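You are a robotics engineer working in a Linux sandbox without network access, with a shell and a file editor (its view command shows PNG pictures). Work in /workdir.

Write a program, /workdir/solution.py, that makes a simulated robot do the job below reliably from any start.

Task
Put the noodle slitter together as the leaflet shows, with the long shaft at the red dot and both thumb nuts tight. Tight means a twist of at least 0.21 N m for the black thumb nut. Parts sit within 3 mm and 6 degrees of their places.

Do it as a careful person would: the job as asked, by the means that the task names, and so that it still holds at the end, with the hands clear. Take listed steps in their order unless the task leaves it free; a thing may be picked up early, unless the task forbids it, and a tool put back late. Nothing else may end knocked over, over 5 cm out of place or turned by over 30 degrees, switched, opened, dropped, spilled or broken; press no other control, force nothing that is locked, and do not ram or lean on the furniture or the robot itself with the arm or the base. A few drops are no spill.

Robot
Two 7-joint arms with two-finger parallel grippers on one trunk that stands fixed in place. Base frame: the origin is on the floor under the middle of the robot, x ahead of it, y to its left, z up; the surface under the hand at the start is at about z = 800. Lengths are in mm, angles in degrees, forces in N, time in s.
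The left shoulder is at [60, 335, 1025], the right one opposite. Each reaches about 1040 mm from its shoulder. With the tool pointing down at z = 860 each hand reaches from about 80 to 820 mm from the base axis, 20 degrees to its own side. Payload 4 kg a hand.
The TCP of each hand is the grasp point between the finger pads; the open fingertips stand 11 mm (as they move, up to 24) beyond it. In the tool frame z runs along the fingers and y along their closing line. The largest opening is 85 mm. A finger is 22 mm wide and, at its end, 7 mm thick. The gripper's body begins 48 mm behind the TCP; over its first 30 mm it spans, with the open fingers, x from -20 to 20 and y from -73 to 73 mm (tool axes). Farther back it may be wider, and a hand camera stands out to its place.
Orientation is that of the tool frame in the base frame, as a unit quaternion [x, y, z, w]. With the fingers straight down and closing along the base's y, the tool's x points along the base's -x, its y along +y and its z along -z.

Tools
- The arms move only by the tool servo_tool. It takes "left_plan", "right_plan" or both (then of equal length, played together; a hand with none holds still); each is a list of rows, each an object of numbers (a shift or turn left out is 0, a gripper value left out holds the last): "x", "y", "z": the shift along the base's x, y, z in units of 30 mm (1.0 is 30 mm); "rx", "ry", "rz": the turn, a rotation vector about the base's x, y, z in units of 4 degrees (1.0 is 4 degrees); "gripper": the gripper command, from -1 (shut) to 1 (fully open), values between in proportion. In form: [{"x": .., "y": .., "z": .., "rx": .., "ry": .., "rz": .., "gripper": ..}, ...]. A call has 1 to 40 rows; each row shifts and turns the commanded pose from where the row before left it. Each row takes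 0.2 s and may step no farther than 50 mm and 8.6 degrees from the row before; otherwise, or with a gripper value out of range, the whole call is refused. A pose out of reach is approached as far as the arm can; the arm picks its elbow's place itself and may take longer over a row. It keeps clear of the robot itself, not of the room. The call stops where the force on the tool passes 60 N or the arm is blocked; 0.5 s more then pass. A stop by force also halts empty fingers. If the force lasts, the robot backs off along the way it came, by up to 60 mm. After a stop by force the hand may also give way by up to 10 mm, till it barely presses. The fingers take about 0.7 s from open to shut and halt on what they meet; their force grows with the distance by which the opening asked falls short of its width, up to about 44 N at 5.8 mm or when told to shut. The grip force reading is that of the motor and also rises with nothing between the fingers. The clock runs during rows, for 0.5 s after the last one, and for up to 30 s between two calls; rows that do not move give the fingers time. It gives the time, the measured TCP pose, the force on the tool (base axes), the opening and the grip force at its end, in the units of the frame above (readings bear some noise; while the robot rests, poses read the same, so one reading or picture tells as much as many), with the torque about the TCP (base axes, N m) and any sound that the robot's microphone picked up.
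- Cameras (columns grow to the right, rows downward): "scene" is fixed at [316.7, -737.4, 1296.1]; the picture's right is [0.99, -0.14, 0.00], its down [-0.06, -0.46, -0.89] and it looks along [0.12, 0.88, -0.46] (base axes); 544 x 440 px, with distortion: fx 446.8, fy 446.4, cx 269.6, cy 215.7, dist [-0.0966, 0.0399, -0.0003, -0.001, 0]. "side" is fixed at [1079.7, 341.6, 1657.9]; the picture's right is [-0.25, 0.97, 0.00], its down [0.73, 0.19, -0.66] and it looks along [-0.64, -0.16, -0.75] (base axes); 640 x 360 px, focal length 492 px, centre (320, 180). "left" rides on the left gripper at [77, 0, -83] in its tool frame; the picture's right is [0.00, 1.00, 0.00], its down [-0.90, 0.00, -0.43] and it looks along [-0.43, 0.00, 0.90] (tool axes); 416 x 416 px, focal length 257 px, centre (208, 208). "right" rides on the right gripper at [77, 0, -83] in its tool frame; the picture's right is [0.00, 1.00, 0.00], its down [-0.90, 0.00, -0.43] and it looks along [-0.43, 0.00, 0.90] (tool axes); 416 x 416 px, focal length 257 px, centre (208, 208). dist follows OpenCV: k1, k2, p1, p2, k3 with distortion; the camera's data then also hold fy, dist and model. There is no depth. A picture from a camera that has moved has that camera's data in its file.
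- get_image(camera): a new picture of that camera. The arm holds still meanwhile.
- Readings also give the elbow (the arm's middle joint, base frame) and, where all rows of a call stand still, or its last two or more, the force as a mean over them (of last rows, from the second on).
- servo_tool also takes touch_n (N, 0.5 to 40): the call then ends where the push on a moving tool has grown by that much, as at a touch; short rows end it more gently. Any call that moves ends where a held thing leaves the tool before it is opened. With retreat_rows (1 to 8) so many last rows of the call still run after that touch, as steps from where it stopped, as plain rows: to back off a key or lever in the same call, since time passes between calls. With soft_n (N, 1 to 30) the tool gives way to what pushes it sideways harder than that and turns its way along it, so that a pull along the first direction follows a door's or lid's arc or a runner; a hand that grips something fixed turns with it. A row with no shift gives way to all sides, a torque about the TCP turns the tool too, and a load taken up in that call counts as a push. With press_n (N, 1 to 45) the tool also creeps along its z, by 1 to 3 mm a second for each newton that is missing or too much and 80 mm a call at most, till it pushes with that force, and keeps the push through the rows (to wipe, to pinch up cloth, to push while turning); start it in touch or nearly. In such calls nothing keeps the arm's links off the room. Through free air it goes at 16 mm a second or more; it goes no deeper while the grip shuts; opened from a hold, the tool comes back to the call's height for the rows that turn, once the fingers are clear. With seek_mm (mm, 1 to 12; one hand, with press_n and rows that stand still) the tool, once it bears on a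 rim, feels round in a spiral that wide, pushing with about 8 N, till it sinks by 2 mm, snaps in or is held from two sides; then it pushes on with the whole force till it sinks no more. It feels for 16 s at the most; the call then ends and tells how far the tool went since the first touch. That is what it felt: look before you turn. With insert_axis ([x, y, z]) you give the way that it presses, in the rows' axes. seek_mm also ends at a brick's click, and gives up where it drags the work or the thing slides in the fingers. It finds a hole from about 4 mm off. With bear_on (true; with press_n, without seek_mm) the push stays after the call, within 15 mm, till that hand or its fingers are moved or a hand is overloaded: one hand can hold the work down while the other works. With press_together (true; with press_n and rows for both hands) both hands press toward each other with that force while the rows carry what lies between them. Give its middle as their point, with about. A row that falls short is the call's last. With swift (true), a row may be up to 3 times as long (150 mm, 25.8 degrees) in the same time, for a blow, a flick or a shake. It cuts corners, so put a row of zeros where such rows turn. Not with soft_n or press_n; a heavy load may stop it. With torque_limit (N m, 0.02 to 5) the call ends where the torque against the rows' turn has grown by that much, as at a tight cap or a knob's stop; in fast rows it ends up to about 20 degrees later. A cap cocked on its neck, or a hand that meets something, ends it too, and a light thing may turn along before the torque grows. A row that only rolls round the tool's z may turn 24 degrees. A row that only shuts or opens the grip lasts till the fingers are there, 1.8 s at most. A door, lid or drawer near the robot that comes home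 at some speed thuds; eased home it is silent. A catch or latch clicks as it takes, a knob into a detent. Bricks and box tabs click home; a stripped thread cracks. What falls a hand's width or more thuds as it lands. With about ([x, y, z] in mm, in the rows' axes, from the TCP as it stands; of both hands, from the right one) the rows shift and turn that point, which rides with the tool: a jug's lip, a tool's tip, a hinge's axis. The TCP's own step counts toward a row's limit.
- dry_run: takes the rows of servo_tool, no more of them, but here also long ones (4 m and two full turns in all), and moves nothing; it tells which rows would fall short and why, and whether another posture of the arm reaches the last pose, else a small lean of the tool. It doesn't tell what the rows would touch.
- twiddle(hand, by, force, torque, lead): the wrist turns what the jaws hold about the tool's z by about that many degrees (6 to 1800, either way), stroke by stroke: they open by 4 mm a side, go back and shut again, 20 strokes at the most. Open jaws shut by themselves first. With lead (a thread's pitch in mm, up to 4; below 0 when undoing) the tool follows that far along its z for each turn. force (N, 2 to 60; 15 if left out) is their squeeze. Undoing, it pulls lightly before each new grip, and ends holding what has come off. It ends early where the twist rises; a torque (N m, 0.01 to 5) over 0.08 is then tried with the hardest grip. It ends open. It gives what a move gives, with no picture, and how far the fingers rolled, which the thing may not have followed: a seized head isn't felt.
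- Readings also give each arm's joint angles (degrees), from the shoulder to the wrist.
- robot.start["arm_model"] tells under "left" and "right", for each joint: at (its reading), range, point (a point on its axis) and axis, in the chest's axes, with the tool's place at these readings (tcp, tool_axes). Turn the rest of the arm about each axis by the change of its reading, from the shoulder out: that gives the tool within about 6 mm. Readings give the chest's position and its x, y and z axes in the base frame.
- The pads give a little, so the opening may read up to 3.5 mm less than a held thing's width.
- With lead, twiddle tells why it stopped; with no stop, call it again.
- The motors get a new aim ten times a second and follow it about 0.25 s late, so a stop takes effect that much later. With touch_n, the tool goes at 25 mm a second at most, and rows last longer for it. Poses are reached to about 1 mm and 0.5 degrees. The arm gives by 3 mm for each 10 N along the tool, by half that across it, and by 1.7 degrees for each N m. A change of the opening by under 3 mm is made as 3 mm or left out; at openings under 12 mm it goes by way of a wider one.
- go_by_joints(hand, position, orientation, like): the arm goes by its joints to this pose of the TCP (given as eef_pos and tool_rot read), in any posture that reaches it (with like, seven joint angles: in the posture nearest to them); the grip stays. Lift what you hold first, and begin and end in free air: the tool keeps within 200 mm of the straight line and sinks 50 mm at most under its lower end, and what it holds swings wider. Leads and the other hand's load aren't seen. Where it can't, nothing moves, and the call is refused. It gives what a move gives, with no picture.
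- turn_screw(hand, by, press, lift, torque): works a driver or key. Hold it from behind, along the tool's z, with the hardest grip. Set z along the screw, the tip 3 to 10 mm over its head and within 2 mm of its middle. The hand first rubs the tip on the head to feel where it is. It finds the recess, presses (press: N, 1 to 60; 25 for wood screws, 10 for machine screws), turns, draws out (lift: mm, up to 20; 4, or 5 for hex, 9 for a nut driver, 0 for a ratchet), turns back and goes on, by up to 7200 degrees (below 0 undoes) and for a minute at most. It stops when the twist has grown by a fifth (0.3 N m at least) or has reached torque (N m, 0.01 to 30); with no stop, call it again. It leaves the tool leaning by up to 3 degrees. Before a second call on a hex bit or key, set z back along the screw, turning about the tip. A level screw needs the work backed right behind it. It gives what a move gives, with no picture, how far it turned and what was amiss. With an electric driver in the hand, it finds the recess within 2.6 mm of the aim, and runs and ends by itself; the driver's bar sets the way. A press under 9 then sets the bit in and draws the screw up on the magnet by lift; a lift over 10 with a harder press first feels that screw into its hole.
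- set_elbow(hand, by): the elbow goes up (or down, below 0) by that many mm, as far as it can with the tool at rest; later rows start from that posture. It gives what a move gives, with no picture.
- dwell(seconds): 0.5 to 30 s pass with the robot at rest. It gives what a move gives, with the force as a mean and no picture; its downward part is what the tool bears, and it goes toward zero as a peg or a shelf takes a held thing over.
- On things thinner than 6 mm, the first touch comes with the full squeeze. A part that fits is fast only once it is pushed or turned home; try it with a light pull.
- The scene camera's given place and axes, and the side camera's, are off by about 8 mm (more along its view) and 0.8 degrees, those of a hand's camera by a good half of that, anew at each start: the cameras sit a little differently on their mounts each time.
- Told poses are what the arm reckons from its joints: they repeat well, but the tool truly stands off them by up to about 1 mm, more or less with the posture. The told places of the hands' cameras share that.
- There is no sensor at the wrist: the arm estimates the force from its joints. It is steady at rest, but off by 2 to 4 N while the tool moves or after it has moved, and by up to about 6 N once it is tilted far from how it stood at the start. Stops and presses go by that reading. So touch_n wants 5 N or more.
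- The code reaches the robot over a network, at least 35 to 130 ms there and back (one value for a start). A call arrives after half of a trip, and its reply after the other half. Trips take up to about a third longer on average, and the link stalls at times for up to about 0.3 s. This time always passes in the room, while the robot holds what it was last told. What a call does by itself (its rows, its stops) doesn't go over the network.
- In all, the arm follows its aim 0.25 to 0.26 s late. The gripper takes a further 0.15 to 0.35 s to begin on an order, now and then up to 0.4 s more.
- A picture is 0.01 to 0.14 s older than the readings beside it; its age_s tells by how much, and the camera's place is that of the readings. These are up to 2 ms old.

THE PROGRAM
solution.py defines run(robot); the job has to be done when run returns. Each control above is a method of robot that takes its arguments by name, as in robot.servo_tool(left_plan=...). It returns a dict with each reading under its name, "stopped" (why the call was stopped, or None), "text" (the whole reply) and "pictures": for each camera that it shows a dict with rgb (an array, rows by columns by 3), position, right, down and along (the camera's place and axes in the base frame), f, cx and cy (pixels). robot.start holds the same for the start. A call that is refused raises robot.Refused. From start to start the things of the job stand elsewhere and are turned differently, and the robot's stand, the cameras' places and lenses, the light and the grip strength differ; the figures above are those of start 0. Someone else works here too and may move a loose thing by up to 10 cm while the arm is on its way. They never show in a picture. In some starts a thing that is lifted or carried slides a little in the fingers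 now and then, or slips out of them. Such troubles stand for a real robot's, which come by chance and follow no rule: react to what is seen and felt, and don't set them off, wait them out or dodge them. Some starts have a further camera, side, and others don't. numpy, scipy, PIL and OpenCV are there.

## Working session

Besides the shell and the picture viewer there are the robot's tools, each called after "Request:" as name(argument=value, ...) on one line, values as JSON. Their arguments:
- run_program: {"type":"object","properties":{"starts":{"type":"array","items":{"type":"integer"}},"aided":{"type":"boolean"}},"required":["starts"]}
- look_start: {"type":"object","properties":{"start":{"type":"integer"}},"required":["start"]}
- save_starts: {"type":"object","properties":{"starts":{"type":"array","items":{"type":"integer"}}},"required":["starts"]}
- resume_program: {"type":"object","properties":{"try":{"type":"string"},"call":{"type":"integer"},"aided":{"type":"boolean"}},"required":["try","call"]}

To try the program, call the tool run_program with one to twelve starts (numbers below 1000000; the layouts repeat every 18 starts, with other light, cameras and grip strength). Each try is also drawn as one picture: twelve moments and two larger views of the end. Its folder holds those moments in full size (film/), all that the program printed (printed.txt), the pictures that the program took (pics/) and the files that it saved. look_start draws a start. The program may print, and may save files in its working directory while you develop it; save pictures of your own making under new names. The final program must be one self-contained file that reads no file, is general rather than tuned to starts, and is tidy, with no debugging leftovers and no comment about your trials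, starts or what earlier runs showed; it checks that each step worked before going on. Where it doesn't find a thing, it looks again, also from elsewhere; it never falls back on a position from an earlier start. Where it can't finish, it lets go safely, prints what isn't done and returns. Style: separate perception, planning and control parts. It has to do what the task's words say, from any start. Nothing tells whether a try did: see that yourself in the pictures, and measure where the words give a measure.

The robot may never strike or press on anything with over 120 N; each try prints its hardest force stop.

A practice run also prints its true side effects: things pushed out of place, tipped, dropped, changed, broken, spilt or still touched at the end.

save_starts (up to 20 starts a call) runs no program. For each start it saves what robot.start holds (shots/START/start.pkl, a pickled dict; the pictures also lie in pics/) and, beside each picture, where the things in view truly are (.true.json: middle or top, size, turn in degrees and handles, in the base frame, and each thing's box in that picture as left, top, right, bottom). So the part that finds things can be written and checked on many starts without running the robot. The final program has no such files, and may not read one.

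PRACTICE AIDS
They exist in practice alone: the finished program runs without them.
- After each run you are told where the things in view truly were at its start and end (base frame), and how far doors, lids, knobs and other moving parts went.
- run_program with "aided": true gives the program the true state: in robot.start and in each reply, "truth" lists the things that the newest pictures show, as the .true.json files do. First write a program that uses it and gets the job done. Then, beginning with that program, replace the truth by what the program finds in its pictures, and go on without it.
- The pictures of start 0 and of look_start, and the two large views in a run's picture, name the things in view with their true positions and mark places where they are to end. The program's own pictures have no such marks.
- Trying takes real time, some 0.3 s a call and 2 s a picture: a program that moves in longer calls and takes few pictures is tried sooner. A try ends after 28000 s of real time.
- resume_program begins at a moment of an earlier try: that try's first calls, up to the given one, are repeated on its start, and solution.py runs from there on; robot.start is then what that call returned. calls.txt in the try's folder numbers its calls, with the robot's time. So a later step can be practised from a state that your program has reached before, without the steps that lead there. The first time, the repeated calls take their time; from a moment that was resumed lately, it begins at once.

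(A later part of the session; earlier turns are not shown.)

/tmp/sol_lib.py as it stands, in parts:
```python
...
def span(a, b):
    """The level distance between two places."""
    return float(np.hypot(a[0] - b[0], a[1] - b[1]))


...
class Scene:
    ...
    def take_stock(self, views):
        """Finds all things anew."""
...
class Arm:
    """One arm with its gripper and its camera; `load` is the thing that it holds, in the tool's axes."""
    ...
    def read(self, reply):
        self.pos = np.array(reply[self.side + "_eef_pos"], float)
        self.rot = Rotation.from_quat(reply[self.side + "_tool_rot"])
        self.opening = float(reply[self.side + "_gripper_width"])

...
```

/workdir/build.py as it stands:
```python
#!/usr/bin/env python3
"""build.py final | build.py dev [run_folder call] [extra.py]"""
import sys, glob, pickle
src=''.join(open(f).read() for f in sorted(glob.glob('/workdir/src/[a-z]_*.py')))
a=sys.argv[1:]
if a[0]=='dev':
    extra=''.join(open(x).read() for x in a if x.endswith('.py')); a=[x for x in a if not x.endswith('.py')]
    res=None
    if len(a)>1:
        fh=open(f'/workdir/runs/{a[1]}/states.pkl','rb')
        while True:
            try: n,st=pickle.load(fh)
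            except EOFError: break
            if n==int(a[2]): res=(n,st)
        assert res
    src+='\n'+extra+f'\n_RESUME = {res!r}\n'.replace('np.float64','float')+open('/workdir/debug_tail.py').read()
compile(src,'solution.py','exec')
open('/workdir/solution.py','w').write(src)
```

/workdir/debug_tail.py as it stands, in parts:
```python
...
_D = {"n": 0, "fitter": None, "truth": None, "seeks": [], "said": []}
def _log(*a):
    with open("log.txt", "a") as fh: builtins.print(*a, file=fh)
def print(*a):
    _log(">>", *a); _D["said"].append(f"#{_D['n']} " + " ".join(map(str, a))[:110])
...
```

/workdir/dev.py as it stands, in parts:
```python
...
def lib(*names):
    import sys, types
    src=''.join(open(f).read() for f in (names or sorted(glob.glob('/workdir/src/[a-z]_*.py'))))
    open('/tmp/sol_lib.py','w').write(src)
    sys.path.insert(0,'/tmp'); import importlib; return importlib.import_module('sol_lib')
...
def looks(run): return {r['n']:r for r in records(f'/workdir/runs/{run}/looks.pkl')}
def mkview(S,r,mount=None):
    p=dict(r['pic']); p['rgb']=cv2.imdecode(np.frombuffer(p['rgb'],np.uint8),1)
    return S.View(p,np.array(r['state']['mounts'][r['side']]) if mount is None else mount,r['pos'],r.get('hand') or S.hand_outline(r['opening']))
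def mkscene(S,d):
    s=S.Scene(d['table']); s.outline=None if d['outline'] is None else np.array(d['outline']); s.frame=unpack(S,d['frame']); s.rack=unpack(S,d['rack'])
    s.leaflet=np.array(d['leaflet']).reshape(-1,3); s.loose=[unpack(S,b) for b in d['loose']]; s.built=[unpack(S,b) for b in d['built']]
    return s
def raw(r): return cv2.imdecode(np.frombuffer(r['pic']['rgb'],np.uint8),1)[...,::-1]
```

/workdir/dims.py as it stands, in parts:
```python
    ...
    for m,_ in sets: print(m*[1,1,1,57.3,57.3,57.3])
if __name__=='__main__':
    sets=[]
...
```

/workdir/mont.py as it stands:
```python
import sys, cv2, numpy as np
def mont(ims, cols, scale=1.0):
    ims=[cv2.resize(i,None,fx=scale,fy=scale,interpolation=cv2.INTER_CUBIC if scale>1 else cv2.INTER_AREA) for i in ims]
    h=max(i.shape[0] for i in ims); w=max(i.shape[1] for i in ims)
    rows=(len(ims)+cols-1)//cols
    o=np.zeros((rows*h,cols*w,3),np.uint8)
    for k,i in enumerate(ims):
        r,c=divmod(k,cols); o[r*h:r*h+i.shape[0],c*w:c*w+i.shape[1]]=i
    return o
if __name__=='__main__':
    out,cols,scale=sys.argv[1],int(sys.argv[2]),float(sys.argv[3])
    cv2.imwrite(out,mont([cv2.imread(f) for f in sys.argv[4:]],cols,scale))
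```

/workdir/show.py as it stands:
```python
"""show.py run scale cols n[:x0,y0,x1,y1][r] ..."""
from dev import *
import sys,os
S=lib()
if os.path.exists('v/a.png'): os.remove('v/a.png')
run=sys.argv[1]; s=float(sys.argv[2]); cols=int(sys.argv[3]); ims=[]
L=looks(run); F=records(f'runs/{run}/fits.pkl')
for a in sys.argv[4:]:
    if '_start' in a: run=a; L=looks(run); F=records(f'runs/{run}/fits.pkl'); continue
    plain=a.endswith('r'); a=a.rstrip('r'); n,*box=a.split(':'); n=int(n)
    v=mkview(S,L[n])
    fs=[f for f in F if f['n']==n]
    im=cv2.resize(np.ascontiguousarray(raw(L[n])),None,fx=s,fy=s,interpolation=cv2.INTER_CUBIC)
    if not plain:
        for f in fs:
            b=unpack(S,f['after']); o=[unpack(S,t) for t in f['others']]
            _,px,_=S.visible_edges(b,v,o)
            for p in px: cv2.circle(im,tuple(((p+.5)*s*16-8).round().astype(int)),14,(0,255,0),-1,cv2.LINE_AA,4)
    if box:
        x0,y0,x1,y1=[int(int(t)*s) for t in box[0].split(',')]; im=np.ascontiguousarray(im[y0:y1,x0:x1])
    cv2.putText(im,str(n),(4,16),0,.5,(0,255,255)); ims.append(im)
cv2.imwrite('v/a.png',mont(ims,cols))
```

```bash
cd /workdir && python3 show.py 013_start19 4 5 80:170,150,246,300r 84:170,150,246,300r 88:170,150,246,300r 013_start24 65:170,150,246,300r 71:170,150,246,300r; cd runs; sed -n '/step 0 build/,/step 1 build/p' 013_start24/log.txt | cut -c1-200 | head -32;  sed -n '/step 1 build/,/step 3 build/p' 013_start20/log.txt | cut -c1-200 | head -42
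```

```text
== call 39 t=106.2 step 0 build short shaft
  fit#41 refit_loose rack m=0.52 pos [649.49 397.03 809.59] d [2.43 0.23 0.  ] yaw -86.9 (+0.1) tilt 0.0
  fit#41 refit_loose short shaft m=0.43 pos [645.29 456.91 815.49] d [ 0.13 -0.63  0.11] yaw -86.9 (+0.0) tilt 0.3 TRUE [646.0, 457.0, 861.0] foot 806.0 yaw -87.0 tilt 0
  #43 servo_tool {'touch_n': 8.0} pos [645.7, 457.4, 918.1] F [-1.1, -1.1, 0.7] Tz -0.2 w 29.7 stop=  
  #44 grip 0 -> 12.1 pos [645.8 457.5 918.4]
  fit#47 find_load short shaft m=0.42 pos [527.42 103.48 855.2 ] d [0.14 0.25 0.  ] yaw 168.7 (+0.0) tilt 0.2 TRUE [528.0, 103.0, 900.0] foot 845.0 yaw 168.0 tilt 1
  fit#47 find_load short shaft m=0.57 pos [524.21 105.66 855.67] d [-3.06  2.43  0.47] yaw 168.7 (+0.0) tilt 1.2 TRUE [528.0, 103.0, 900.0] foot 845.0 yaw 168.0 tilt 1
  fit#47 refit_frame frame m=0.62 pos [546.72  94.44 809.59] d [1.02 1.16 0.  ] yaw -30.2 (-0.0) tilt 0.0 TRUE [547.0, 94.0, 865.0] foot 800.0 yaw -30.0 tilt 0
  #53 line_up in 5: err [ 0.31 -0.32  0.1 ] yaw 0.02 lean -1.2
  #54 servo_tool {'touch_n': 6} pos [531.2, 102.8, 938.5] F [0.7, -1.1, -0.1] Tz -0.12 w 12.1 stop=row 5 (left hand): TOUCH  
  #56 servo_tool {'press_n': 8, 'seek_mm': 3} pos [532.1, 100.3, 937.6] F [2.2, 1.9, 4.9] Tz -0.38 w 12.1 stop= ['uch: [0.9, -2.2, -0.8]'] the left tool went since the first touch: [0.9, -2.2, -0.8]
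>> Trouble with the short shaft: the short shaft did not go on
== call 56 t=167.2 step 0 recover 1
  #57 grip 85 -> 85.1 pos [ 329.2 -480.3 1120.3]
  stock table 809.6 (array([543.86,  93.5 , 809.59]), -29.7) (array([647.29, 397.42, 809.59]), -87.0) 19 built 0 lack {'short shaft': 1}
  fit#77 find_load short shaft m=0.59 pos [527.35 103.48 855.18] d [0.18 0.32 0.  ] yaw 168.9 (+0.0) tilt 0.3 TRUE [529.0, 102.0, 901.0] foot 846.0 yaw 165.0 tilt 0
  fit#77 find_load short shaft m=0.60 pos [527.01 103.65 855.13] d [-0.16  0.49 -0.04] yaw 168.9 (+0.0) tilt 0.2 TRUE [529.0, 102.0, 901.0] foot 846.0 yaw 165.0 tilt 0
  fit#77 refit_frame frame m=0.61 pos [546.39  94.81 809.59] d [2.54 1.31 0.  ] yaw -30.1 (-0.4) tilt 0.0 TRUE [547.0, 94.0, 865.0] foot 800.0 yaw -30.0 tilt 0
  #79 line_up in 1: err [ 0.09 -0.16 -0.19] yaw 0.03 lean -1.2
  #80 servo_tool {'touch_n': 6} pos [531.1, 102.1, 937.7] F [0.1, -0.4, -0.7] Tz -0.23 w 12.1 stop=row 5 (left hand): TOUCH  
  #82 servo_tool {'press_n': 8, 'seek_mm': 3} pos [530.1, 106.0, 925.6] F [-1.6, 0.1, 0.8] Tz -0.24 w 12.1 stop=row 3 (left hand): it sank and bears again, or is held from two sides ['ch: [-1.1, 3.8, 
  #84 servo_tool {'touch_n': 8.0} pos [530.4, 104.0, 925.4] F [-0.6, -1.2, -0.6] Tz -0.26 w 12.1 stop=row 3 (left hand): TOUCH  
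  release short shaft at [-20.21   0.82  13.28]
  #86 grip 28 -> 27.9 pos [530.8 105.  925.3]
  fit#89 refit_frame frame m=0.61 pos [546.48  94.61 809.59] d [ 0.09 -0.21  0.  ] yaw -30.0 (-0.3) tilt 0.0 TRUE [547.0, 94.0, 865.0] foot 800.0 yaw -30.0 tilt 0
  fit#89 shows_built short shaft m=0.76 pos [528.53 105.37 824.74] d [-0.6   0.81  1.16] yaw -29.8 (+0.0) tilt 0.2 TRUE [529.0, 104.0, 869.0] foot 814.0 yaw 164.0 tilt 0
== call 89 t=238.1 step 1 build long shaft
== call 56 t=156.0 step 1 build long shaft
  fit#58 refit_loose rack m=0.56 pos [575.68 529.8  800.19] d [0.22 0.4  0.  ] yaw -77.4 (+0.3) tilt 0.0
  fit#58 refit_loose long shaft m=0.72 pos [572.49 539.32 806.24] d [-0.66  0.79  0.01] yaw -77.4 (-0.0) tilt 0.1 TRUE [573.0, 539.0, 871.0] foot 806.0 yaw -77.0 tilt 0
  #60 servo_tool {'touch_n': 8.0} pos [573.3, 539.6, 922.8] F [-1.7, -0.9, -0.4] Tz 0.45 w 29.6 stop=  
  #61 grip 0 -> 12.1 pos [573.3 539.7 922.6]
  fit#64 find_load long shaft m=0.66 pos [439.87 220.38 845.24] d [0.47 0.21 0.  ] yaw -158.4 (+0.0) tilt 0.3 TRUE [440.0, 219.0, 910.0] foot 845.0 yaw -158.0 tilt 0
  fit#64 find_load long shaft m=0.71 pos [439.98 219.98 845.85] d [ 0.57 -0.19  0.61] yaw -158.4 (-0.0) tilt 0.2 TRUE [440.0, 219.0, 910.0] foot 845.0 yaw -158.0 tilt 0
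  fit#64 refit_frame frame m=0.75 pos [431.77 238.02 800.19] d [ 0.18 -0.04  0.  ] yaw -66.6 (-0.1) tilt 0.0 TRUE [431.0, 238.0, 865.0] foot 800.0 yaw -67.0 tilt 0
  #66 line_up in 1: err [-0.03  0.02  0.15] yaw -0.24 lean 0.2
  #67 servo_tool {'touch_n': 6} pos [439.7, 218.7, 942.5] F [-1.6, -1.2, 1.0] Tz 0.37 w 12.1 stop=row 5 (left hand): TOUCH  
  #69 servo_tool {'press_n': 8, 'seek_mm': 3} pos [441.0, 216.6, 941.5] F [0.2, -1.4, 7.5] Tz -0.02 w 12.1 stop= ['uch: [1.2, -2.1, -1.1]'] the left tool went since the first touch: [1.2, -2.1, -1.1]
>> Trouble with the long shaft: the long shaft did not go on
== call 69 t=193.7 step 1 recover 1
  #70 grip 85 -> 85.0 pos [ 329.1 -480.4 1120.2]
  #81 servo_tool {} pos [589.6, 280.4, 1100.0] F [-1.4, -1.2, 0.2] Tz 0.27 w 0.0 stop=row 9 (left hand): the held thing left the tool  heard: thud, thud
>> Trouble with the long shaft: the long shaft slipped out of the fingers
== call 82 t=215.3 step 1 recover 2
  #83 grip 85 -> 85.0 pos [ 329.7 -479.4 1120.2]
  #84 grip 16 -> 16.0 pos [ 589.6  280.5 1100. ]
  stock table 800.2 (array([431.52, 238.15, 800.19]), -66.5) (array([576.08, 530.45, 800.19]), -77.5) 18 built 1 lack {'long shaft': 1}
  fit#120 refit_frame frame m=0.71 pos [431.56 237.94 800.19] d [ 0.04 -0.21  0.  ] yaw -66.4 (+0.1) tilt 0.0 TRUE [431.0, 238.0, 865.0] foot 800.0 yaw -66.0 tilt 0
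  fit#120 shows_built long shaft m=0.26 pos [439.4  219.08 813.49] d [-0.13 -0.52 -0.71] yaw -66.7 (-0.2) tilt 0.5 TRUE [451.0, 284.0, 825.0] foot 797.0 yaw 173.0 tilt 109
  fit#122 refit_frame frame m=0.74 pos [432.   238.14 800.19] d [0.43 0.2  0.  ] yaw -66.6 (-0.1) tilt 0.0 TRUE [431.0, 238.0, 865.0] foot 800.0 yaw -66.0 tilt 0
  fit#122 shows_built long shaft m=0.43 pos [440.31 219.72 813.17] d [ 0.35 -0.08 -1.02] yaw -66.8 (-0.3) tilt 0.3 TRUE [451.0, 284.0, 825.0] foot 797.0 yaw 173.0 tilt 109
== call 122 t=301.8 step 2 build ring
  fit#124 refit_loose ring m=0.76 pos [345.48 442.59 800.19] d [-1.44 -0.5   0.  ] yaw 0.0 (+0.0) tilt 0.0 TRUE [346.0, 442.0, 806.0] foot 800.0 yaw -69.0 tilt 0
  #126 servo_tool {'touch_n': 8.0} pos [344.9, 442.5, 824.0] F [0.3, -1.0, -0.8] Tz 0.48 w 64.4 stop=  
  #127 grip 0 -> 45.6 pos [345.1 442.6 824.3]
  fit#130 find_load ring m=0.69 pos [412.54 283.7  959.7 ] d [-0.06 -0.03  0.  ] yaw -81.6 (+0.0) tilt 0.4 TRUE [413.0, 283.0, 966.0] foot 959.0 yaw -150.0 tilt 1
  fit#130 find_load ring m=0.75 pos [412.78 283.42 960.51] d [ 0.18 -0.3   0.81] yaw -81.6 (+0.0) tilt 0.4 TRUE [413.0, 283.0, 966.0] foot 959.0 yaw -150.0 tilt 1
  fit#130 refit_frame frame m=0.79 pos [431.84 237.86 800.19] d [-0.16 -0.29  0.  ] yaw -66.5 (+0.0) tilt 0.0 TRUE [431.0, 238.0, 865.0] foot 800.0 yaw -66.0 tilt 0
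  tip#130 round tip m=0.76 off [-0.73 -0.2   0.  ] yaw -0.0
  #132 line_up in 1: err [-0.01  0.06  0.3 ] yaw 0.19 lean -0.0
  #133 servo_tool {'touch_n': 6} pos [423.0, 256.7, 938.9] F [-0.6, -1.3, -1.6] Tz 0.23 w 45.6 stop=  
  #134 servo_tool {'touch_n': 8.0} pos [424.3, 256.9, 880.3] F [-1.0, -0.8, -2.0] Tz 0.32 w 45.6 stop=  
  release ring at [-19.94   0.6   56.  ]
  #135 grip 62 -> 62.0 pos [424.3 256.9 880.3]
  fit#138 refit_frame frame m=0.69 pos [431.7  238.07 800.19] d [-0.14  0.22  0.  ] yaw -66.4 (+0.1) tilt 0.0 TRUE [431.0, 238.0, 865.0] foot 800.0 yaw -66.0 tilt 0
  fit#138 shows_built ring m=0.79 pos [424.35 257.62 831.94] d [0.62 1.21 5.75] yaw -66.5 (+0.0) tilt 1.3 TRUE [424.0, 256.0, 843.0] foot 834.0 yaw -143.0 tilt 6
  fit#140 refit_frame frame m=0.74 pos [431.77 237.96 800.19] d [ 0.07 -0.11  0.  ] yaw -66.5 (+0.0) tilt 0.0 TRUE [431.0, 238.0, 865.0] foot 800.0 yaw -66.0 tilt 0
  fit#140 shows_built ring m=0.70 pos [423.18 257.18 832.02] d [-0.62  0.88  5.83] yaw -66.5 (-0.0) tilt 1.3 TRUE [424.0, 256.0, 843.0] foot 834.0 yaw -143.0 tilt 6
>> Trouble with the ring: the ring is not at its place
```

View /workdir/v/a.png

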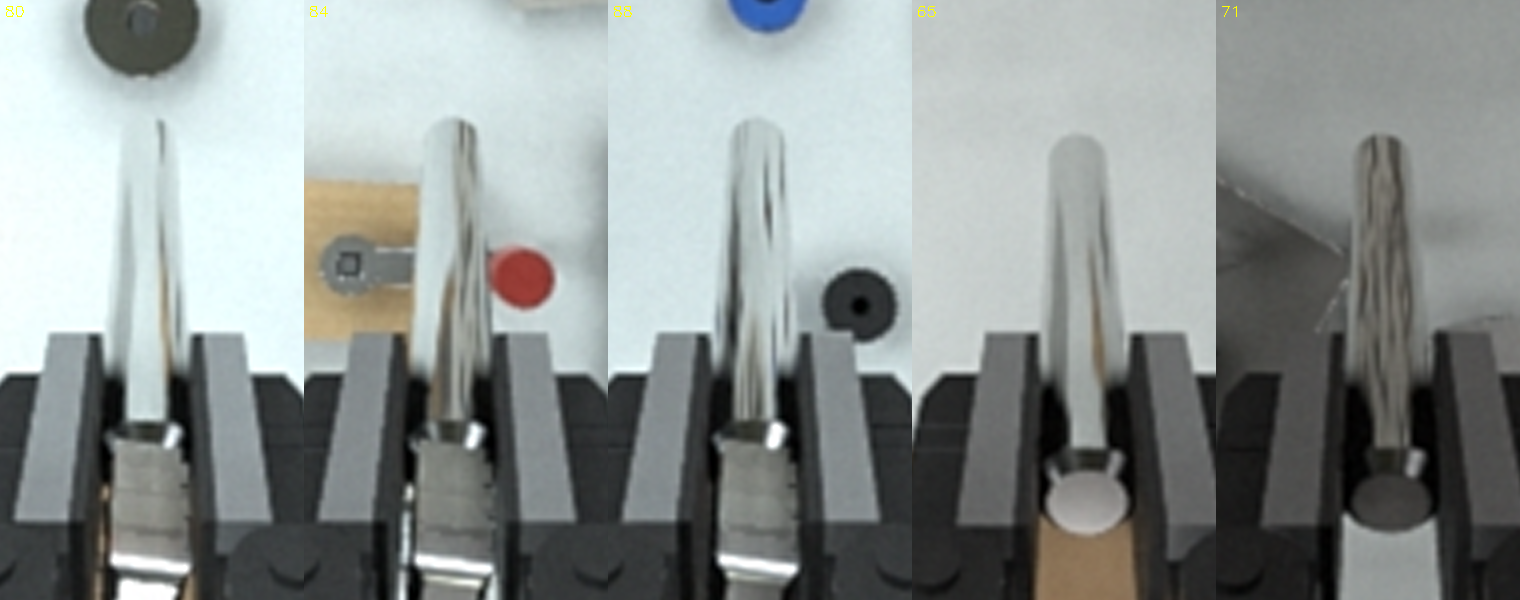

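```bash
cd /workdir/runs; head -5 013_start24/log.txt | cut -c1-200; for s in 18 19 20 21 22 23 25; do grep -m1 "touch_n" 013_start$s/log.txt | cut -c1-170; grep -m2 stock 013_start$s/log.txt | cut -c1-25 | tr '\n' ' '; grep -m2 stock 013_start$s/log.txt | grep -o "lack.*"| tr '\n' ' '; echo; done; grep -B4 "Trouble with the spacer" 013_start21/log.txt | cut -c1-200 | head -18; grep -B4 "Trouble with the plate" 013_start23/log.txt | cut -c1-200 | head -6
```

```text
  stock table 793.9 (array([548.44,  92.3 , 793.87]), -29.7) (array([653.  , 400.23, 793.87]), -87.0) 19 built 0 lack {'plate': 1}
  #38 servo_tool {'touch_n': 6} pos [450.8, -25.2, 833.7] F [-0.5, -0.4, 2.7] Tz -0.17 w 19.6 stop=row 10 (left hand): TOUCH  
  stock table 809.6 (array([545.7 ,  93.28, 809.59]), -30.1) (array([647.06, 396.8 , 809.59]), -86.9) 20 built 0 lack {}
== call 39 t=106.2 step 0 build short shaft
  fit#41 refit_loose rack m=0.52 pos [649.49 397.03 809.59] d [2.43 0.23 0.  ] yaw -86.9 (+0.1) tilt 0.0
  #38 servo_tool {'touch_n': 6} pos [419.7, 395.0, 823.9] F [0.0, 0.6, 1.7] Tz -0.06 w 20.0 stop=row 16 (left hand): TOUCH  
  stock table 795.4 (arra   stock table 799.8 (arra lack {} lack {} 
  #38 servo_tool {'touch_n': 6} pos [390.9, 50.2, 824.2] F [0.0, 1.5, 2.3] Tz 0.13 w 19.6 stop=row 17 (left hand): TOUCH  
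  stock table 797.6 (arra   stock table 800.1 (arra lack {} lack {} 
  #38 servo_tool {'touch_n': 6} pos [569.7, 275.3, 824.3] F [-0.5, -0.9, 0.2] Tz 0.46 w 20.3 stop=row 16 (left hand): TOUCH  
  stock table 795.9 (arra   stock table 800.2 (arra lack {} lack {} 
  #38 servo_tool {'touch_n': 6} pos [315.6, 439.9, 823.9] F [0.3, 0.6, 1.3] Tz 0.17 w 20.1 stop=row 15 (left hand): TOUCH  
  stock table 794.1 (arra   stock table 799.8 (arra lack {} lack {} 
  #38 servo_tool {'touch_n': 6} pos [509.8, 109.6, 824.0] F [-0.2, 0.8, 0.0] Tz -0.01 w 20.0 stop=row 16 (left hand): TOUCH  
  stock table 795.5 (arra   stock table 799.9 (arra lack {} lack {} 
  #38 servo_tool {'touch_n': 6} pos [359.7, -10.2, 823.8] F [0.7, 1.9, 1.3] Tz 0.06 w 20.5 stop=row 16 (left hand): TOUCH  
  stock table 795.6 (arra   stock table 799.7 (arra lack {} lack {} 
  #38 servo_tool {'touch_n': 6} pos [359.4, 20.3, 824.5] F [0.3, -0.7, 1.0] Tz -0.06 w 19.6 stop=row 15 (left hand): TOUCH  
  stock table 795.6 (arra   stock table 800.4 (arra lack {} lack {} 
== call 135 t=297.0 step 5 build spacer
  fit#137 refit_loose spacer m=0.84 pos [437.85 268.23 799.79] d [-1.45  0.52  0.  ] yaw 0.0 (+0.0) tilt 0.0 TRUE [438.0, 268.0, 806.0] foot 800.0 yaw 68.0 tilt 0
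  #139 servo_tool {'touch_n': 8.0} pos [437.8, 267.9, 825.2] F [1.4, 1.9, -1.0] Tz 0.2 w 50.5 stop=  
  #140 grip 0 -> 0.0 pos [437.7 268.  825.9]
>> Trouble with the spacer: the fingers missed the spacer
--
== call 202 t=428.8 step 7 build spacer
  fit#204 refit_loose spacer m=0.81 pos [264.57   7.07 799.79] d [-0.21  0.28  0.  ] yaw -0.0 (-0.0) tilt 0.0 TRUE [265.0, 7.0, 806.0] foot 800.0 yaw -66.0 tilt 0
  #206 servo_tool {'touch_n': 8.0} pos [302.9, 27.0, 972.4] F [1.5, 0.0, -1.1] Tz 0.08 w 85.1 stop=  
  #207 grip 0 -> 0.0 pos [303.   26.9 972.5]
>> Trouble with the spacer: the fingers missed the spacer
--
  fit#231 shows_built spacer m=0.25 pos [433.18 111.   848.94] d [-0.08 -0.88 -1.25] yaw 77.7 (-0.0) tilt 0.0 TRUE [433.0, 112.0, 832.0] foot 826.0 yaw 95.0 tilt 0
  fit#233 refit_loose spacer m=0.82 pos [264.7    7.28 799.79] d [-0.74  0.43  0.  ] yaw -0.0 (+0.0) tilt 0.0 TRUE [265.0, 7.0, 806.0] foot 800.0 yaw -66.0 tilt 0
  #235 servo_tool {'touch_n': 8.0} pos [306.6, 28.8, 978.3] F [2.2, 0.8, 1.2] Tz 0.17 w 85.1 stop=  
  #236 grip 0 -> 0.0 pos [306.1  28.6 978.5]
>> Trouble with the spacer: the fingers missed the spacer
--
== call 368 t=669.0 step 14 build plate
  fit#370 refit_loose plate m=0.63 pos [558.14  38.9  799.7 ] d [0.28 0.24 0.  ] yaw 74.5 (-0.2) tilt 0.0 TRUE [558.0, 39.0, 805.0] foot 800.0 yaw -105.0 tilt 0
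  #372 servo_tool {'touch_n': 8.0} pos [551.4, 51.2, 901.2] F [0.9, 0.2, 0.6] Tz 0.07 w 85.1 stop=  
  #373 grip 0 -> 0.0 pos [551.4  51.2 901.1]
>> Trouble with the plate: the fingers missed the plate
--
```

```bash
cd /workdir/runs; sed -n '/step 13 build/,/step 14 build/p' 013_start23/log.txt | cut -c1-200 | head -32;  sed -n '/step 17 build/,/recover 2/p' 013_start22/log.txt | cut -c1-200 | grep -v "refit_frame\|line_up"
```

```text
== call 323 t=592.4 step 13 build gear
  fit#325 refit_loose gear m=0.71 pos [433.8   29.06 799.7 ] d [-1.23  0.43  0.  ] yaw -0.7 (+0.9) tilt 0.0 TRUE [435.0, 29.0, 806.0] foot 800.0 yaw -46.0 tilt 0
  #327 servo_tool {'touch_n': 8.0} pos [433.5, 29.5, 824.6] F [1.5, 1.4, 0.1] Tz -0.06 w 62.4 stop=  
  #328 grip 0 -> 43.6 pos [434.5  29.  825.3]
  fit#331 find_load gear m=0.46 pos [392.86 215.07 959.3 ] d [ 0.02 -0.27  0.  ] yaw 39.0 (-0.6) tilt 0.5 TRUE [394.0, 216.0, 966.0] foot 959.0 yaw -6.0 tilt 1
  fit#331 find_load gear m=0.55 pos [393.99 215.39 961.19] d [1.15 0.06 1.88] yaw 38.9 (-0.7) tilt 1.0 TRUE [394.0, 216.0, 966.0] foot 959.0 yaw -6.0 tilt 1
  fit#331 refit_frame frame m=0.69 pos [443.59 219.72 799.7 ] d [ 0.71 -0.23  0.  ] yaw -174.7 (+0.2) tilt 0.0 TRUE [444.0, 220.0, 865.0] foot 800.0 yaw -175.0 tilt 0
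  tip#331 square tip m=0.61 off [0.36 0.4  0.  ] yaw -40.3
  fit#331 fit_disc gear m=0.39 pos [463.04 221.07 886.49] d [-0.46 -0.45 -0.21] yaw -167.8 (+0.3) tilt 0.0 TRUE [461.0, 221.0, 893.0] foot 887.0 yaw -117.0 tilt 0
  #333 line_up in 1: err [-0.27 -0.53  0.1 ] yaw -0.19 lean -0.2
  #334 servo_tool {'touch_n': 6} pos [423.6, 216.9, 960.4] F [0.3, 0.9, 0.0] Tz 0.12 w 43.6 stop=  
  #335 servo_tool {'touch_n': 8.0} pos [425.0, 218.5, 923.7] F [0.7, 1.6, -0.1] Tz -0.04 w 43.6 stop=row 10 (left hand): TOUCH  
  #337 servo_tool {'touch_n': 30.0} pos [425.1, 218.2, 922.3] F [1.1, 1.7, -0.6] Tz 0.06 w 43.6 stop=row 5 (left hand): TOUCH  
>> Trouble with the gear: the gear stands 10 mm too high
== call 338 t=615.7 step 13 recover 1
  #339 grip 65 -> 64.4 pos [ 329.8 -480.1 1120.2]
  stock table 799.7 (array([443.59, 219.72, 799.7 ]), -174.8) (array([583.62, 472.01, 799.7 ]), -120.6) 6 built 13 lack {'gear': 1}
  fit#359 find_load gear m=0.26 pos [394.31 215.39 960.  ] d [-0.01  0.12  0.  ] yaw 48.8 (+1.0) tilt 0.7 TRUE [394.0, 216.0, 969.0] foot 962.0 yaw -6.0 tilt 2
  fit#359 find_load gear m=0.31 pos [392.36 216.43 960.74] d [-1.96  1.16  0.74] yaw 44.6 (-3.2) tilt 2.3 TRUE [394.0, 216.0, 969.0] foot 962.0 yaw -6.0 tilt 2
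  fit#359 refit_frame frame m=0.68 pos [443.8  219.19 799.7 ] d [ 0.21 -0.52  0.  ] yaw -175.0 (-0.1) tilt 0.0 TRUE [444.0, 220.0, 865.0] foot 800.0 yaw -175.0 tilt 0
  tip#359 square tip m=0.56 off [ 0.4 -0.5  0. ] yaw -40.3
  fit#359 fit_disc gear m=0.36 pos [463.55 220.66 886.48] d [-0.17 -0.34 -0.21] yaw -167.1 (-1.0) tilt 0.0 TRUE [462.0, 221.0, 893.0] foot 887.0 yaw -117.0 tilt 0
  #361 line_up in 1: err [-0.22  0.19  0.5 ] yaw -0.06 lean -0.2
  #362 servo_tool {'touch_n': 6} pos [423.4, 217.9, 960.2] F [1.6, 0.7, 0.5] Tz 0.0 w 43.6 stop=  
  #363 servo_tool {'touch_n': 8.0} pos [424.3, 217.7, 910.3] F [1.1, 0.5, 1.8] Tz -0.06 w 43.6 stop=row 11 (left hand): TOUCH  
  release gear at [20.2  -0.21 85.  ]
  #365 grip 60 -> 59.7 pos [425.1 218.3 910.3]
  fit#368 refit_frame frame m=0.61 pos [443.68 219.48 799.7 ] d [-0.12  0.29  0.  ] yaw -174.8 (-0.0) tilt 0.0 TRUE [444.0, 220.0, 865.0] foot 800.0 yaw -175.0 tilt 0
  fit#368 shows_built gear m=0.67 pos [423.67 218.33 887.52] d [-0.09  0.65  0.82] yaw 179.0 (-0.9) tilt 0.3 TRUE [424.0, 218.0, 893.0] foot 887.0 yaw -1.0 tilt 0
== call 368 t=669.0 step 14 build plate
== call 342 t=612.7 step 17 build nut
  fit#344 refit_loose nut m=0.85 pos [313.2  172.28 799.89] d [-1.19  0.63  0.  ] yaw -0.0 (-0.0) tilt 0.0
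  #346 servo_tool {'touch_n': 8.0} pos [313.0, 172.5, 828.0] F [0.6, 0.6, 0.9] Tz -0.08 w 48.1 stop=  
  #347 grip 0 -> 28.9 pos [313.  172.4 828.2]
  fit#350 find_load nut m=0.68 pos [545.43 246.53 959.99] d [-0.04  0.3   0.  ] yaw 37.8 (+0.0) tilt 0.1
  fit#350 find_load nut m=0.71 pos [545.4  246.55 960.21] d [-0.07  0.32  0.22] yaw 37.8 (-0.0) tilt 0.1
  tip#350 stud tip m=0.69 off [0.93 0.11 0.  ] yaw 0.0
  #355 servo_tool {'touch_n': 6} pos [575.8, 248.9, 947.9] F [-0.7, -0.3, 1.3] Tz 0.23 w 28.9 stop=row 8 (left hand): TOUCH  
  #357 twiddle {'by': 1800, 'force': 15, 'torque': 0.35, 'lead': 1.25} pos [576.6, 249.2, 946.1] F [-1.6, 1.4, 0.0] Tz -0.03 w 44.0 stop=  fingers rolled: 930.0 | strokes: 6
  #358 twiddle {'by': 1800, 'force': 15, 'torque': 0.35, 'lead': 1.25} pos [576.7, 248.9, 944.1] F [-1.1, 0.2, 0.0] Tz -0.06 w 44.0 stop=  fingers rolled: 720.0 | strokes: 5
  #359 twiddle {'by': 1800, 'force': 15, 'torque': 0.35, 'lead': 1.25} pos [576.7, 248.8, 942.4] F [-0.9, 0.8, -0.2] Tz -0.23 w 44.4 stop=the twist at the wrist rose to the torque asked for  fingers r
  #360 grip 60 -> 60.3 pos [576.7 248.8 942.4]
  fit#363 shows_built nut m=0.73 pos [575.86 249.43 912.03] d [ 1.01 -0.42  0.14] yaw 7.8 (+0.0) tilt 0.4
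== call 363 t=822.1 step 18 build nut
  fit#365 refit_loose nut m=0.84 pos [269.84   1.39 799.89] d [-0.22  0.74  0.  ] yaw -0.0 (+0.0) tilt 0.0
  #367 servo_tool {'touch_n': 8.0} pos [269.5, 0.9, 828.7] F [0.5, 0.1, 0.5] Tz 0.04 w 48.5 stop=  
  #368 grip 0 -> 30.0 pos [269.5   0.9 828.9]
  fit#371 find_load nut m=0.61 pos [396.6  225.52 960.09] d [-0.06  0.46  0.  ] yaw 67.9 (+0.0) tilt 0.2
  fit#371 find_load nut m=0.72 pos [395.54 225.43 959.36] d [-1.12  0.36 -0.73] yaw 67.9 (+0.0) tilt 0.8
  tip#371 stud tip m=0.58 off [-0.96 -0.8   0.  ] yaw 0.0
  #374 servo_tool {'touch_n': 6} pos [427.3, 228.4, 948.9] F [-0.3, 0.0, 2.4] Tz -0.07 w 30.0 stop=row 10 (left hand): TOUCH  
  #376 twiddle {'by': 1800, 'force': 15, 'torque': 0.35, 'lead': 1.25} pos [427.9, 228.9, 946.0] F [0.0, 0.7, -0.3] Tz 0.08 w 44.8 stop=  fingers rolled: 970.0 | strokes: 6
  #377 twiddle {'by': 1800, 'force': 15, 'torque': 0.35, 'lead': 1.25} pos [428.6, 228.0, 943.8] F [0.6, 0.3, -1.1] Tz 0.12 w 44.8 stop=  fingers rolled: 720.0 | strokes: 5
  #378 twiddle {'by': 1800, 'force': 15, 'torque': 0.35, 'lead': 1.25} pos [428.5, 229.0, 943.0] F [0.1, -0.6, 0.0] Tz -0.13 w 45.1 stop=the twist at the wrist rose to the torque asked for  fingers ro
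  #379 grip 61 -> 61.0 pos [428.5 228.9 943. ]
  fit#382 shows_built nut m=0.71 pos [427.36 228.8  911.96] d [-0.52 -0.46  0.07] yaw 7.6 (+0.0) tilt 0.4
== call 382 t=1033.7 step 19 build crank
  fit#384 refit_loose rack m=0.58 pos [563.19 440.57 799.89] d [ 0.01 -0.08  0.  ] yaw -82.8 (+0.2) tilt 0.0
  fit#384 refit_loose crank m=0.73 pos [569.52 390.39 829.2 ] d [ 0.14 -0.04 -0.06] yaw -83.1 (+0.5) tilt 0.6
  #386 servo_tool {'touch_n': 8.0} pos [569.1, 391.1, 860.1] F [-0.3, 1.9, 0.3] Tz 0.05 w 40.3 stop=  
  #387 grip 0 -> 21.8 pos [569.1 391.1 860.1]
  fit#390 find_load crank m=0.63 pos [519.58 211.58 959.41] d [-0.37  0.03  0.  ] yaw -82.3 (-0.1) tilt 0.6
  fit#390 find_load crank m=0.90 pos [519.67 211.09 958.81] d [-0.28 -0.46 -0.6 ] yaw -82.4 (-0.1) tilt 1.6
  tip#390 square tip m=0.73 off [0.06 0.29 0.  ] yaw -2.6
  #399 servo_tool {'touch_n': 6} pos [522.0, 241.6, 965.3] F [0.5, 0.2, 0.6] Tz -0.02 w 21.8 stop=  
  #400 servo_tool {'touch_n': 8.0} pos [522.1, 241.1, 953.8] F [-1.1, 1.6, 0.9] Tz 0.01 w 21.8 stop=row 6 (left hand): TOUCH  
  release crank at [ 19.91  -0.16 123.31]
  #403 grip 38 -> 38.1 pos [522.4 240.9 954.7]
  fit#406 shows_built crank m=0.42 pos [520.23 241.11 922.69] d [-0.6  -0.29 -0.2 ] yaw -84.0 (-1.6) tilt 0.1
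  fit#408 shows_built crank m=0.41 pos [520.62 240.74 923.48] d [-0.49  0.03  0.59] yaw -81.7 (+0.7) tilt 0.4
>> Trouble with the crank: the crank is not at its place
== call 408 t=1070.7 step 19 recover 1
  #409 grip 85 -> 85.1 pos [ 329.6 -480.5 1120.1]
  #410 grip 85 -> 85.1 pos [517.6 265.8 984.9]
  stock table 799.9 (array([501.29, 238.07, 799.89]), 7.6) (array([562.2 , 441.12, 799.89]), 97.0) 0 built 19 lack {'crank': 1}
  fit#430 shows_built crank m=0.39 pos [519.64 241.   921.93] d [-1.18 -0.88 -0.96] yaw -83.6 (-1.2) tilt 0.4
  fit#432 shows_built crank m=0.41 pos [520.93 240.61 923.84] d [-0.3   0.09  0.95] yaw -81.9 (+0.5) tilt 0.4
>> Trouble with the crank: no crank is in sight
== call 432 t=1114.5 step 19 recover 2
```

```bash
cd /workdir; cat > x_b.py <<'EOF'
_play0 = Arm.play
def _play1(self, rows, **o):
    r = self.robot.servo_tool(**{self.side + "_plan": rows[:40]}, **o); self.read(r)
    _log(len(rows), "\n".join(l for l in r["text"].split("\n") if not l.startswith(("right", "chest"))))
    if _D["n"] > 205: raise SystemError
    return r["stopped"]
Arm.play = _play1
EOF
python3 build.py dev 013_start21 202 x_b.py; sed -n '/step 19 build/,/recover 2/p' runs/013_start25/log.txt | cut -c1-200 | grep -v "refit_frame\|line_up"; grep -h -B2 "release bush\|release plate" runs/013_*/log.txt | cut -c1-150 | grep -v "^--"
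```

```text
== call 407 t=1156.8 step 19 build crank
  fit#409 refit_loose rack m=0.66 pos [608.41 403.18 800.39] d [-0.35  0.54  0.  ] yaw -65.8 (+0.1) tilt 0.0
  fit#409 refit_loose crank m=0.76 pos [629.24 357.16 829.65] d [-0.03  0.11  0.07] yaw -66.5 (+0.0) tilt 0.3
  #411 servo_tool {'touch_n': 8.0} pos [629.3, 357.9, 860.9] F [-0.7, -0.9, 2.0] Tz 0.15 w 40.4 stop=  
  #412 grip 0 -> 22.0 pos [629.4 357.8 861.2]
  fit#415 find_load crank m=0.53 pos [513.26 168.88 959.85] d [-0.05  0.42  0.  ] yaw 176.0 (+0.5) tilt 0.3
  fit#415 find_load crank m=0.76 pos [511.63 168.6  962.39] d [-1.68  0.14  2.54] yaw 177.1 (+1.6) tilt 1.2
  tip#415 square tip m=0.45 off [6.02 1.16 0.  ] yaw 9.2
  #418 servo_tool {'touch_n': 6} pos [487.3, 159.7, 975.1] F [0.3, -0.2, -0.6] Tz -0.03 w 22.0 stop=row 5 (left hand): TOUCH  
  #420 servo_tool {'press_n': 8, 'seek_mm': 3} pos [490.9, 159.6, 974.2] F [0.1, 0.2, 6.5] Tz -0.06 w 22.0 stop= ['uch: [3.5, -0.4, -0.6]'] the left tool went since the first touch: [3.5, -0.4, -0.6]
>> Trouble with the crank: the crank did not go on
== call 420 t=1195.1 step 19 recover 1
  #421 grip 72 -> 72.4 pos [ 329.7 -479.6 1119.8]
  stock table 800.4 (array([485.78, 186.15, 800.39]), -94.4) (array([608.43, 402.55, 800.39]), 114.1) 0 built 19 lack {'crank': 1}
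  fit#441 find_load crank m=0.45 pos [514.08 168.84 960.45] d [ 0.02 -0.19  0.  ] yaw 176.3 (-0.2) tilt 0.2
  fit#441 find_load crank m=0.62 pos [511.99 168.55 962.38] d [-2.07 -0.49  1.93] yaw 177.7 (+1.2) tilt 2.8
  tip#441 square tip m=0.30 off [6.51 3.78 0.  ] yaw -12.7
>> Trouble with the crank: the top of the long shaft is not to be seen
== call 441 t=1243.6 step 19 recover 2
  #298 servo_tool {'touch_n': 6} pos [501.8, 238.1, 943.0] F [-1.0, -0.3, -1.0] Tz 0.07 w 39.6 stop=  
  #299 servo_tool {'touch_n': 8.0} pos [501.4, 237.9, 927.4] F [-0.8, 0.8, 0.1] Tz 0.2 w 39.6 stop=row 8 (left hand): TOUCH  
  release plate at [  0.14  -0.38 101.91]
  #318 servo_tool {'touch_n': 8.0} pos [482.0, 236.2, 948.2] F [0.4, 0.8, 1.5] Tz -0.14 w 25.9 stop=  
  #319 servo_tool {'touch_n': 8.0} pos [482.0, 236.2, 938.3] F [0.1, 0.3, 1.7] Tz -0.21 w 25.9 stop=row 9 (left hand): TOUCH  
  release bush at [-19.89   0.04 103.3 ]
  #336 servo_tool {'touch_n': 8.0} pos [521.5, 242.0, 949.3] F [0.2, -0.3, 1.1] Tz 0.05 w 25.2 stop=  
  #337 servo_tool {'touch_n': 8.0} pos [521.1, 241.4, 938.5] F [0.2, -0.4, 1.1] Tz -0.11 w 25.2 stop=row 9 (left hand): TOUCH  
  release bush at [ 20.26   0.08 102.8 ]
  #302 grip 0 -> 39.6 pos [ 671.8 -210.5  825.3]
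  #305 servo_tool {'touch_n': 8.0} pos [539.9, -84.7, 825.2] F [-0.4, 0.8, 2.9] Tz 0.08 w 39.6 stop=row 10 (right hand): TOUCH  
  release plate at [265.83  75.38  -0.1 ]
  #326 servo_tool {'press_n': 8, 'seek_mm': 3} pos [485.5, 188.2, 927.5] F [-1.8, -0.7, 1.4] Tz 0.01 w 39.6 stop=row 3 (left hand): it sank and bears 
  #328 servo_tool {'touch_n': 8.0} pos [485.5, 187.8, 927.3] F [0.2, -0.7, 0.5] Tz -0.03 w 39.6 stop=row 3 (left hand): TOUCH  
  release plate at [ -0.64   2.56 101.9 ]
  #345 servo_tool {'touch_n': 8.0} pos [487.3, 205.6, 950.0] F [-0.2, 0.0, 0.2] Tz 0.2 w 25.6 stop=  
  #346 servo_tool {'touch_n': 8.0} pos [486.5, 206.3, 938.9] F [-1.1, -1.2, 1.8] Tz 0.09 w 25.6 stop=row 9 (left hand): TOUCH  
  release bush at [-20.18   0.35 103.  ]
  #363 servo_tool {'touch_n': 8.0} pos [483.4, 167.1, 950.4] F [-0.3, 0.0, -0.1] Tz 0.13 w 25.6 stop=  
  #364 servo_tool {'touch_n': 8.0} pos [483.9, 166.9, 939.0] F [-0.6, -1.5, 1.7] Tz 0.18 w 25.6 stop=row 10 (left hand): TOUCH  
  release bush at [ 20.36  -0.05 103.3 ]
```

Request:
resume_program(try="013_start21", call=202)

```text
start 21: the program ran to its end; ended at 433 s after 4 calls; force stops 0; side effects: none; picture: runs/014_start21/film.png
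truly, at the start (base frame, mm): slitter frame middle [429.0, 92.0, 865.0], turned 78.0 degrees; short shaft middle [484.0, 576.0, 861.0], turned -86.0 degrees; long shaft middle [488.0, 526.0, 871.0], turned -86.0 degrees; steel slitting ring middle [606.0, 327.0, 806.0], turned -63.0 degrees; blue spacer middle [442.0, -119.0, 806.0], turned -53.0 degrees; steel slitting ring middle [399.0, 525.0, 806.0], turned -124.0 degrees; blue spacer middle [265.0, 7.0, 806.0], turned -66.0 degrees; steel slitting ring middle [244.0, 606.0, 806.0], turned 11.0 degrees; blue spacer middle [320.0, 115.0, 806.0], turned 104.0 degrees; steel slitting ring middle [387.0, 380.0, 806.0], turned 149.0 degrees; blue spacer middle [438.0, 268.0, 806.0], turned 68.0 degrees; steel slitting ring middle [578.0, 404.0, 806.0], turned -11.0 degrees; blue spacer middle [479.0, -198.0, 806.0], turned -169.0 degrees; red gear middle [582.0, 101.0, 806.0], turned 96.0 degrees; red gear middle [370.0, -160.0, 806.0], turned -48.0 degrees; bearing plate middle [580.0, -44.0, 805.0], turned -92.0 degrees
truly, at the end (base frame, mm): slitter frame middle [429.0, 92.0, 865.0], turned 78.0 degrees; short shaft middle [424.0, 73.0, 869.0], turned 96.0 degrees; long shaft middle [433.0, 112.0, 879.0], turned 142.0 degrees; steel slitting ring middle [433.0, 112.0, 844.0], turned 44.0 degrees; blue spacer middle [442.0, -119.0, 806.0], turned -53.0 degrees; steel slitting ring middle [399.0, 525.0, 806.0], turned -124.0 degrees; blue spacer middle [265.0, 7.0, 806.0], turned -66.0 degrees; steel slitting ring middle [244.0, 606.0, 806.0], turned 11.0 degrees; blue spacer middle [433.0, 112.0, 832.0], turned 95.0 degrees; steel slitting ring middle [425.0, 73.0, 832.0], turned 76.0 degrees; blue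 spacer middle [425.0, 73.0, 844.0], turned -58.0 degrees; steel slitting ring middle [424.0, 73.0, 856.0], turned -128.0 degrees; blue spacer middle [479.0, -198.0, 806.0], turned -169.0 degrees; red gear middle [582.0, 101.0, 806.0], turned 96.0 degrees; red gear middle [370.0, -160.0, 806.0], turned -48.0 degrees; bearing plate middle [580.0, -44.0, 805.0], turned -92.0 degrees
    ~~~~~~~~^^^^^^^
  File "solution.py", line 1148, in feel
    return bool(self.follow(self.straight(goal, pace), rest=0, touch_n=force))
                ~~~~~~~~~~~^^^^^^^^^^^^^^^^^^^^^^^^^^^^^^^^^^^^^^^^^^^^^^^^^^
  File "solution.py", line 1134, in follow
    return self.play(rows + [{}] * rest, **options)
           ~~~~~~~~~^^^^^^^^^^^^^^^^^^^^^^^^^^^^^^^
  File "solution.py", line 1493, in _play1
    if _D["n"] > 205: raise SystemError
                      ^^^^^^^^^^^^^^^^^
SystemError

END calls 206 t 433.3 seeks []
```

```bash
cd /workdir; head -60 runs/014_start21/log.txt | cut -c1-420 | grep -v "ft_force\|wrist_torque\|grip_force\|clock\|mean force"
```

```text
== call 202 t=None step 7 build spacer
left_eef_pos: [303.8, 28.3, 985.4]
left_tool_rot: [0.811, -0.586, 0.004, 0.004]
left_gripper_width: 85.1
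left_joint angles: [175.3, -35.7, 96.0, 103.6, 37.0, 74.8, -16.8]
left_elbow: [301.0, 337.0, 1370.0]
left hand out of reach, approached as far as the arm can: row 7 (row 7: joint 1 at its end (1 is at the shoulder); short by 23.0 mm and 6.0 degrees)
left joints allow a turn about the tool's z of: [200.0, -160.0]
  fit#204 refit_loose spacer m=0.80 pos [264.6    7.26 799.79] d [-0.19  0.47  0.  ] yaw -0.0 (+0.0) tilt 0.0
left_eef_pos: [304.3, 27.6, 981.6]
left_tool_rot: [0.813, -0.583, 0.005, 0.006]
left_gripper_width: 85.1
left_joint angles: [175.4, -37.8, 94.4, 104.0, 39.0, 75.5, -19.4]
left_elbow: [313.0, 338.0, 1361.0]
left hand out of reach, approached as far as the arm can: row 1 (row 1: joint 1 at its end (1 is at the shoulder); short by 24.0 mm and 2.0 degrees)
left joints allow a turn about the tool's z of: [200.0, -160.0]
  #206 servo_tool {'touch_n': 8.0} pos [303.4, 26.7, 972.6] F [1.8, -0.6, -0.2] Tz 0.12 w 85.1 stop=  
left_eef_pos: [303.4, 26.7, 972.6]
left_tool_rot: [0.817, -0.577, 0.013, 0.006]
left_gripper_width: 85.1
left_joint angles: [175.4, -42.6, 89.5, 105.9, 44.6, 77.5, -26.4]
left_elbow: [339.9, 340.8, 1338.9]
left hand out of reach, approached as far as the arm can: row 3 (row 3: joint 1 at its end (1 is at the shoulder); short by 4.0 mm and 0.0 degrees)
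left joints allow a turn about the tool's z of: [200.0, -150.0]
Traceback (most recent call last):
  File "solution.py", line 1610, in run
    try: _run(_Robot(robot))
         ~~~~^^^^^^^^^^^^^^^
  File "solution.py", line 1483, in run
    work()
    ~~~~^^
  File "solution.py", line 1468, in assemble
    self.build(place)
    ~~~~~~~~~~^^^^^^^
  File "solution.py", line 1592, in wrapped
    return orig(self, *a, **k)
  File "solution.py", line 1459, in build
    self.fit_part(place)
    ~~~~~~~~~~~~~^^^^^^^
  File "solution.py", line 1436, in fit_part
    self.fetch(place.kind)
    ~~~~~~~~~~^^^^^^^^^^^^
  File "solution.py", line 1292, in fetch
    return self.pick(self.arm, part, plan[0])
           ~~~~~~~~~^^^^^^^^^^^^^^^^^^^^^^^^^
  File "solution.py", line 1259, in pick
    if arm.feel(grasp):
       ~~~~~~~~^^^^^^^
```

```bash
cd /workdir; cat > t7.py <<'EOF'
"""offline surveys: t7.py run..."""
from dev import *
import sys
S=lib()
def surveys(run):
    L=looks(run); out=[]; cur=[]
    for n,r in L.items():
        if r['why']=='tour': cur.append(r)
        elif cur: out.append((cur,r)); cur=[]
    return out
if __name__=='__main__':
  for a in sys.argv[1:]:
    run,_,ks=a.partition(':')
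    for k,(rs,nxt) in enumerate(surveys(run)):
        if ks and str(k) not in ks.split(','): continue
        st=nxt['state']; sc=mkscene(S,st)
        if k==0: sc.frame=sc.rack=None
        views=[mkview(S,r,np.array(st['mounts'][r['side']])) for r in rs]
        t=time.time(); sc.take_stock(views); t=time.time()-t
        T={}
        for r in rs:
            for th in (r.get('truth') or []): T[(th['name'],tuple(th['centre']))]=th
        names={"ring":"ring","spacer":"spacer","gear":"gear","plate":"plate"}
        msg=[]
        for b in sc.loose:
            if b.kind in names:
                d=min([S.span(c,b.pos) for (nm,c) in T if b.kind in nm] or [999])
                if d>3: msg.append(f'GHOST {b.kind} {b.pos[:2]} {d:.0f}')
        kinds=[b.kind for b in sc.loose+sc.built]
        lack={k:n-kinds.count(k) for k,n in {**S.COUNT,"plate":1,"crank":1,"short shaft":1,"long shaft":1}.items() if n!=kinds.count(k)}
        print(run,k,rs[0]['n'],len(views),'views built',len(sc.built),'lack',lack,msg,f'{t:.0f}s')
EOF
python3 t7.py 013_start18; python3 - <<'EOF'
import sys; sys.path.insert(0,'/workdir')
from t7 import *
rs,nxt=surveys('013_start18')[2]
cv2.imwrite('/workdir/v/a.png',mont([np.ascontiguousarray(raw(r)) for r in rs],4))
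EOF
```

```text
013_start18 0 4 16 views built 0 lack {} [] 11s
013_start18 1 186 8 views built 8 lack {} [] 9s
013_start18 2 230 8 views built 9 lack {'ring': 1, 'nut': 1, 'crank': 1} [] 8s
013_start18 3 257 16 views built 9 lack {'ring': 1} [] 10s
013_start18 4 303 16 views built 9 lack {'ring': 1} [] 10s
013_start18 5 349 16 views built 9 lack {'ring': 1} [] 10s
```

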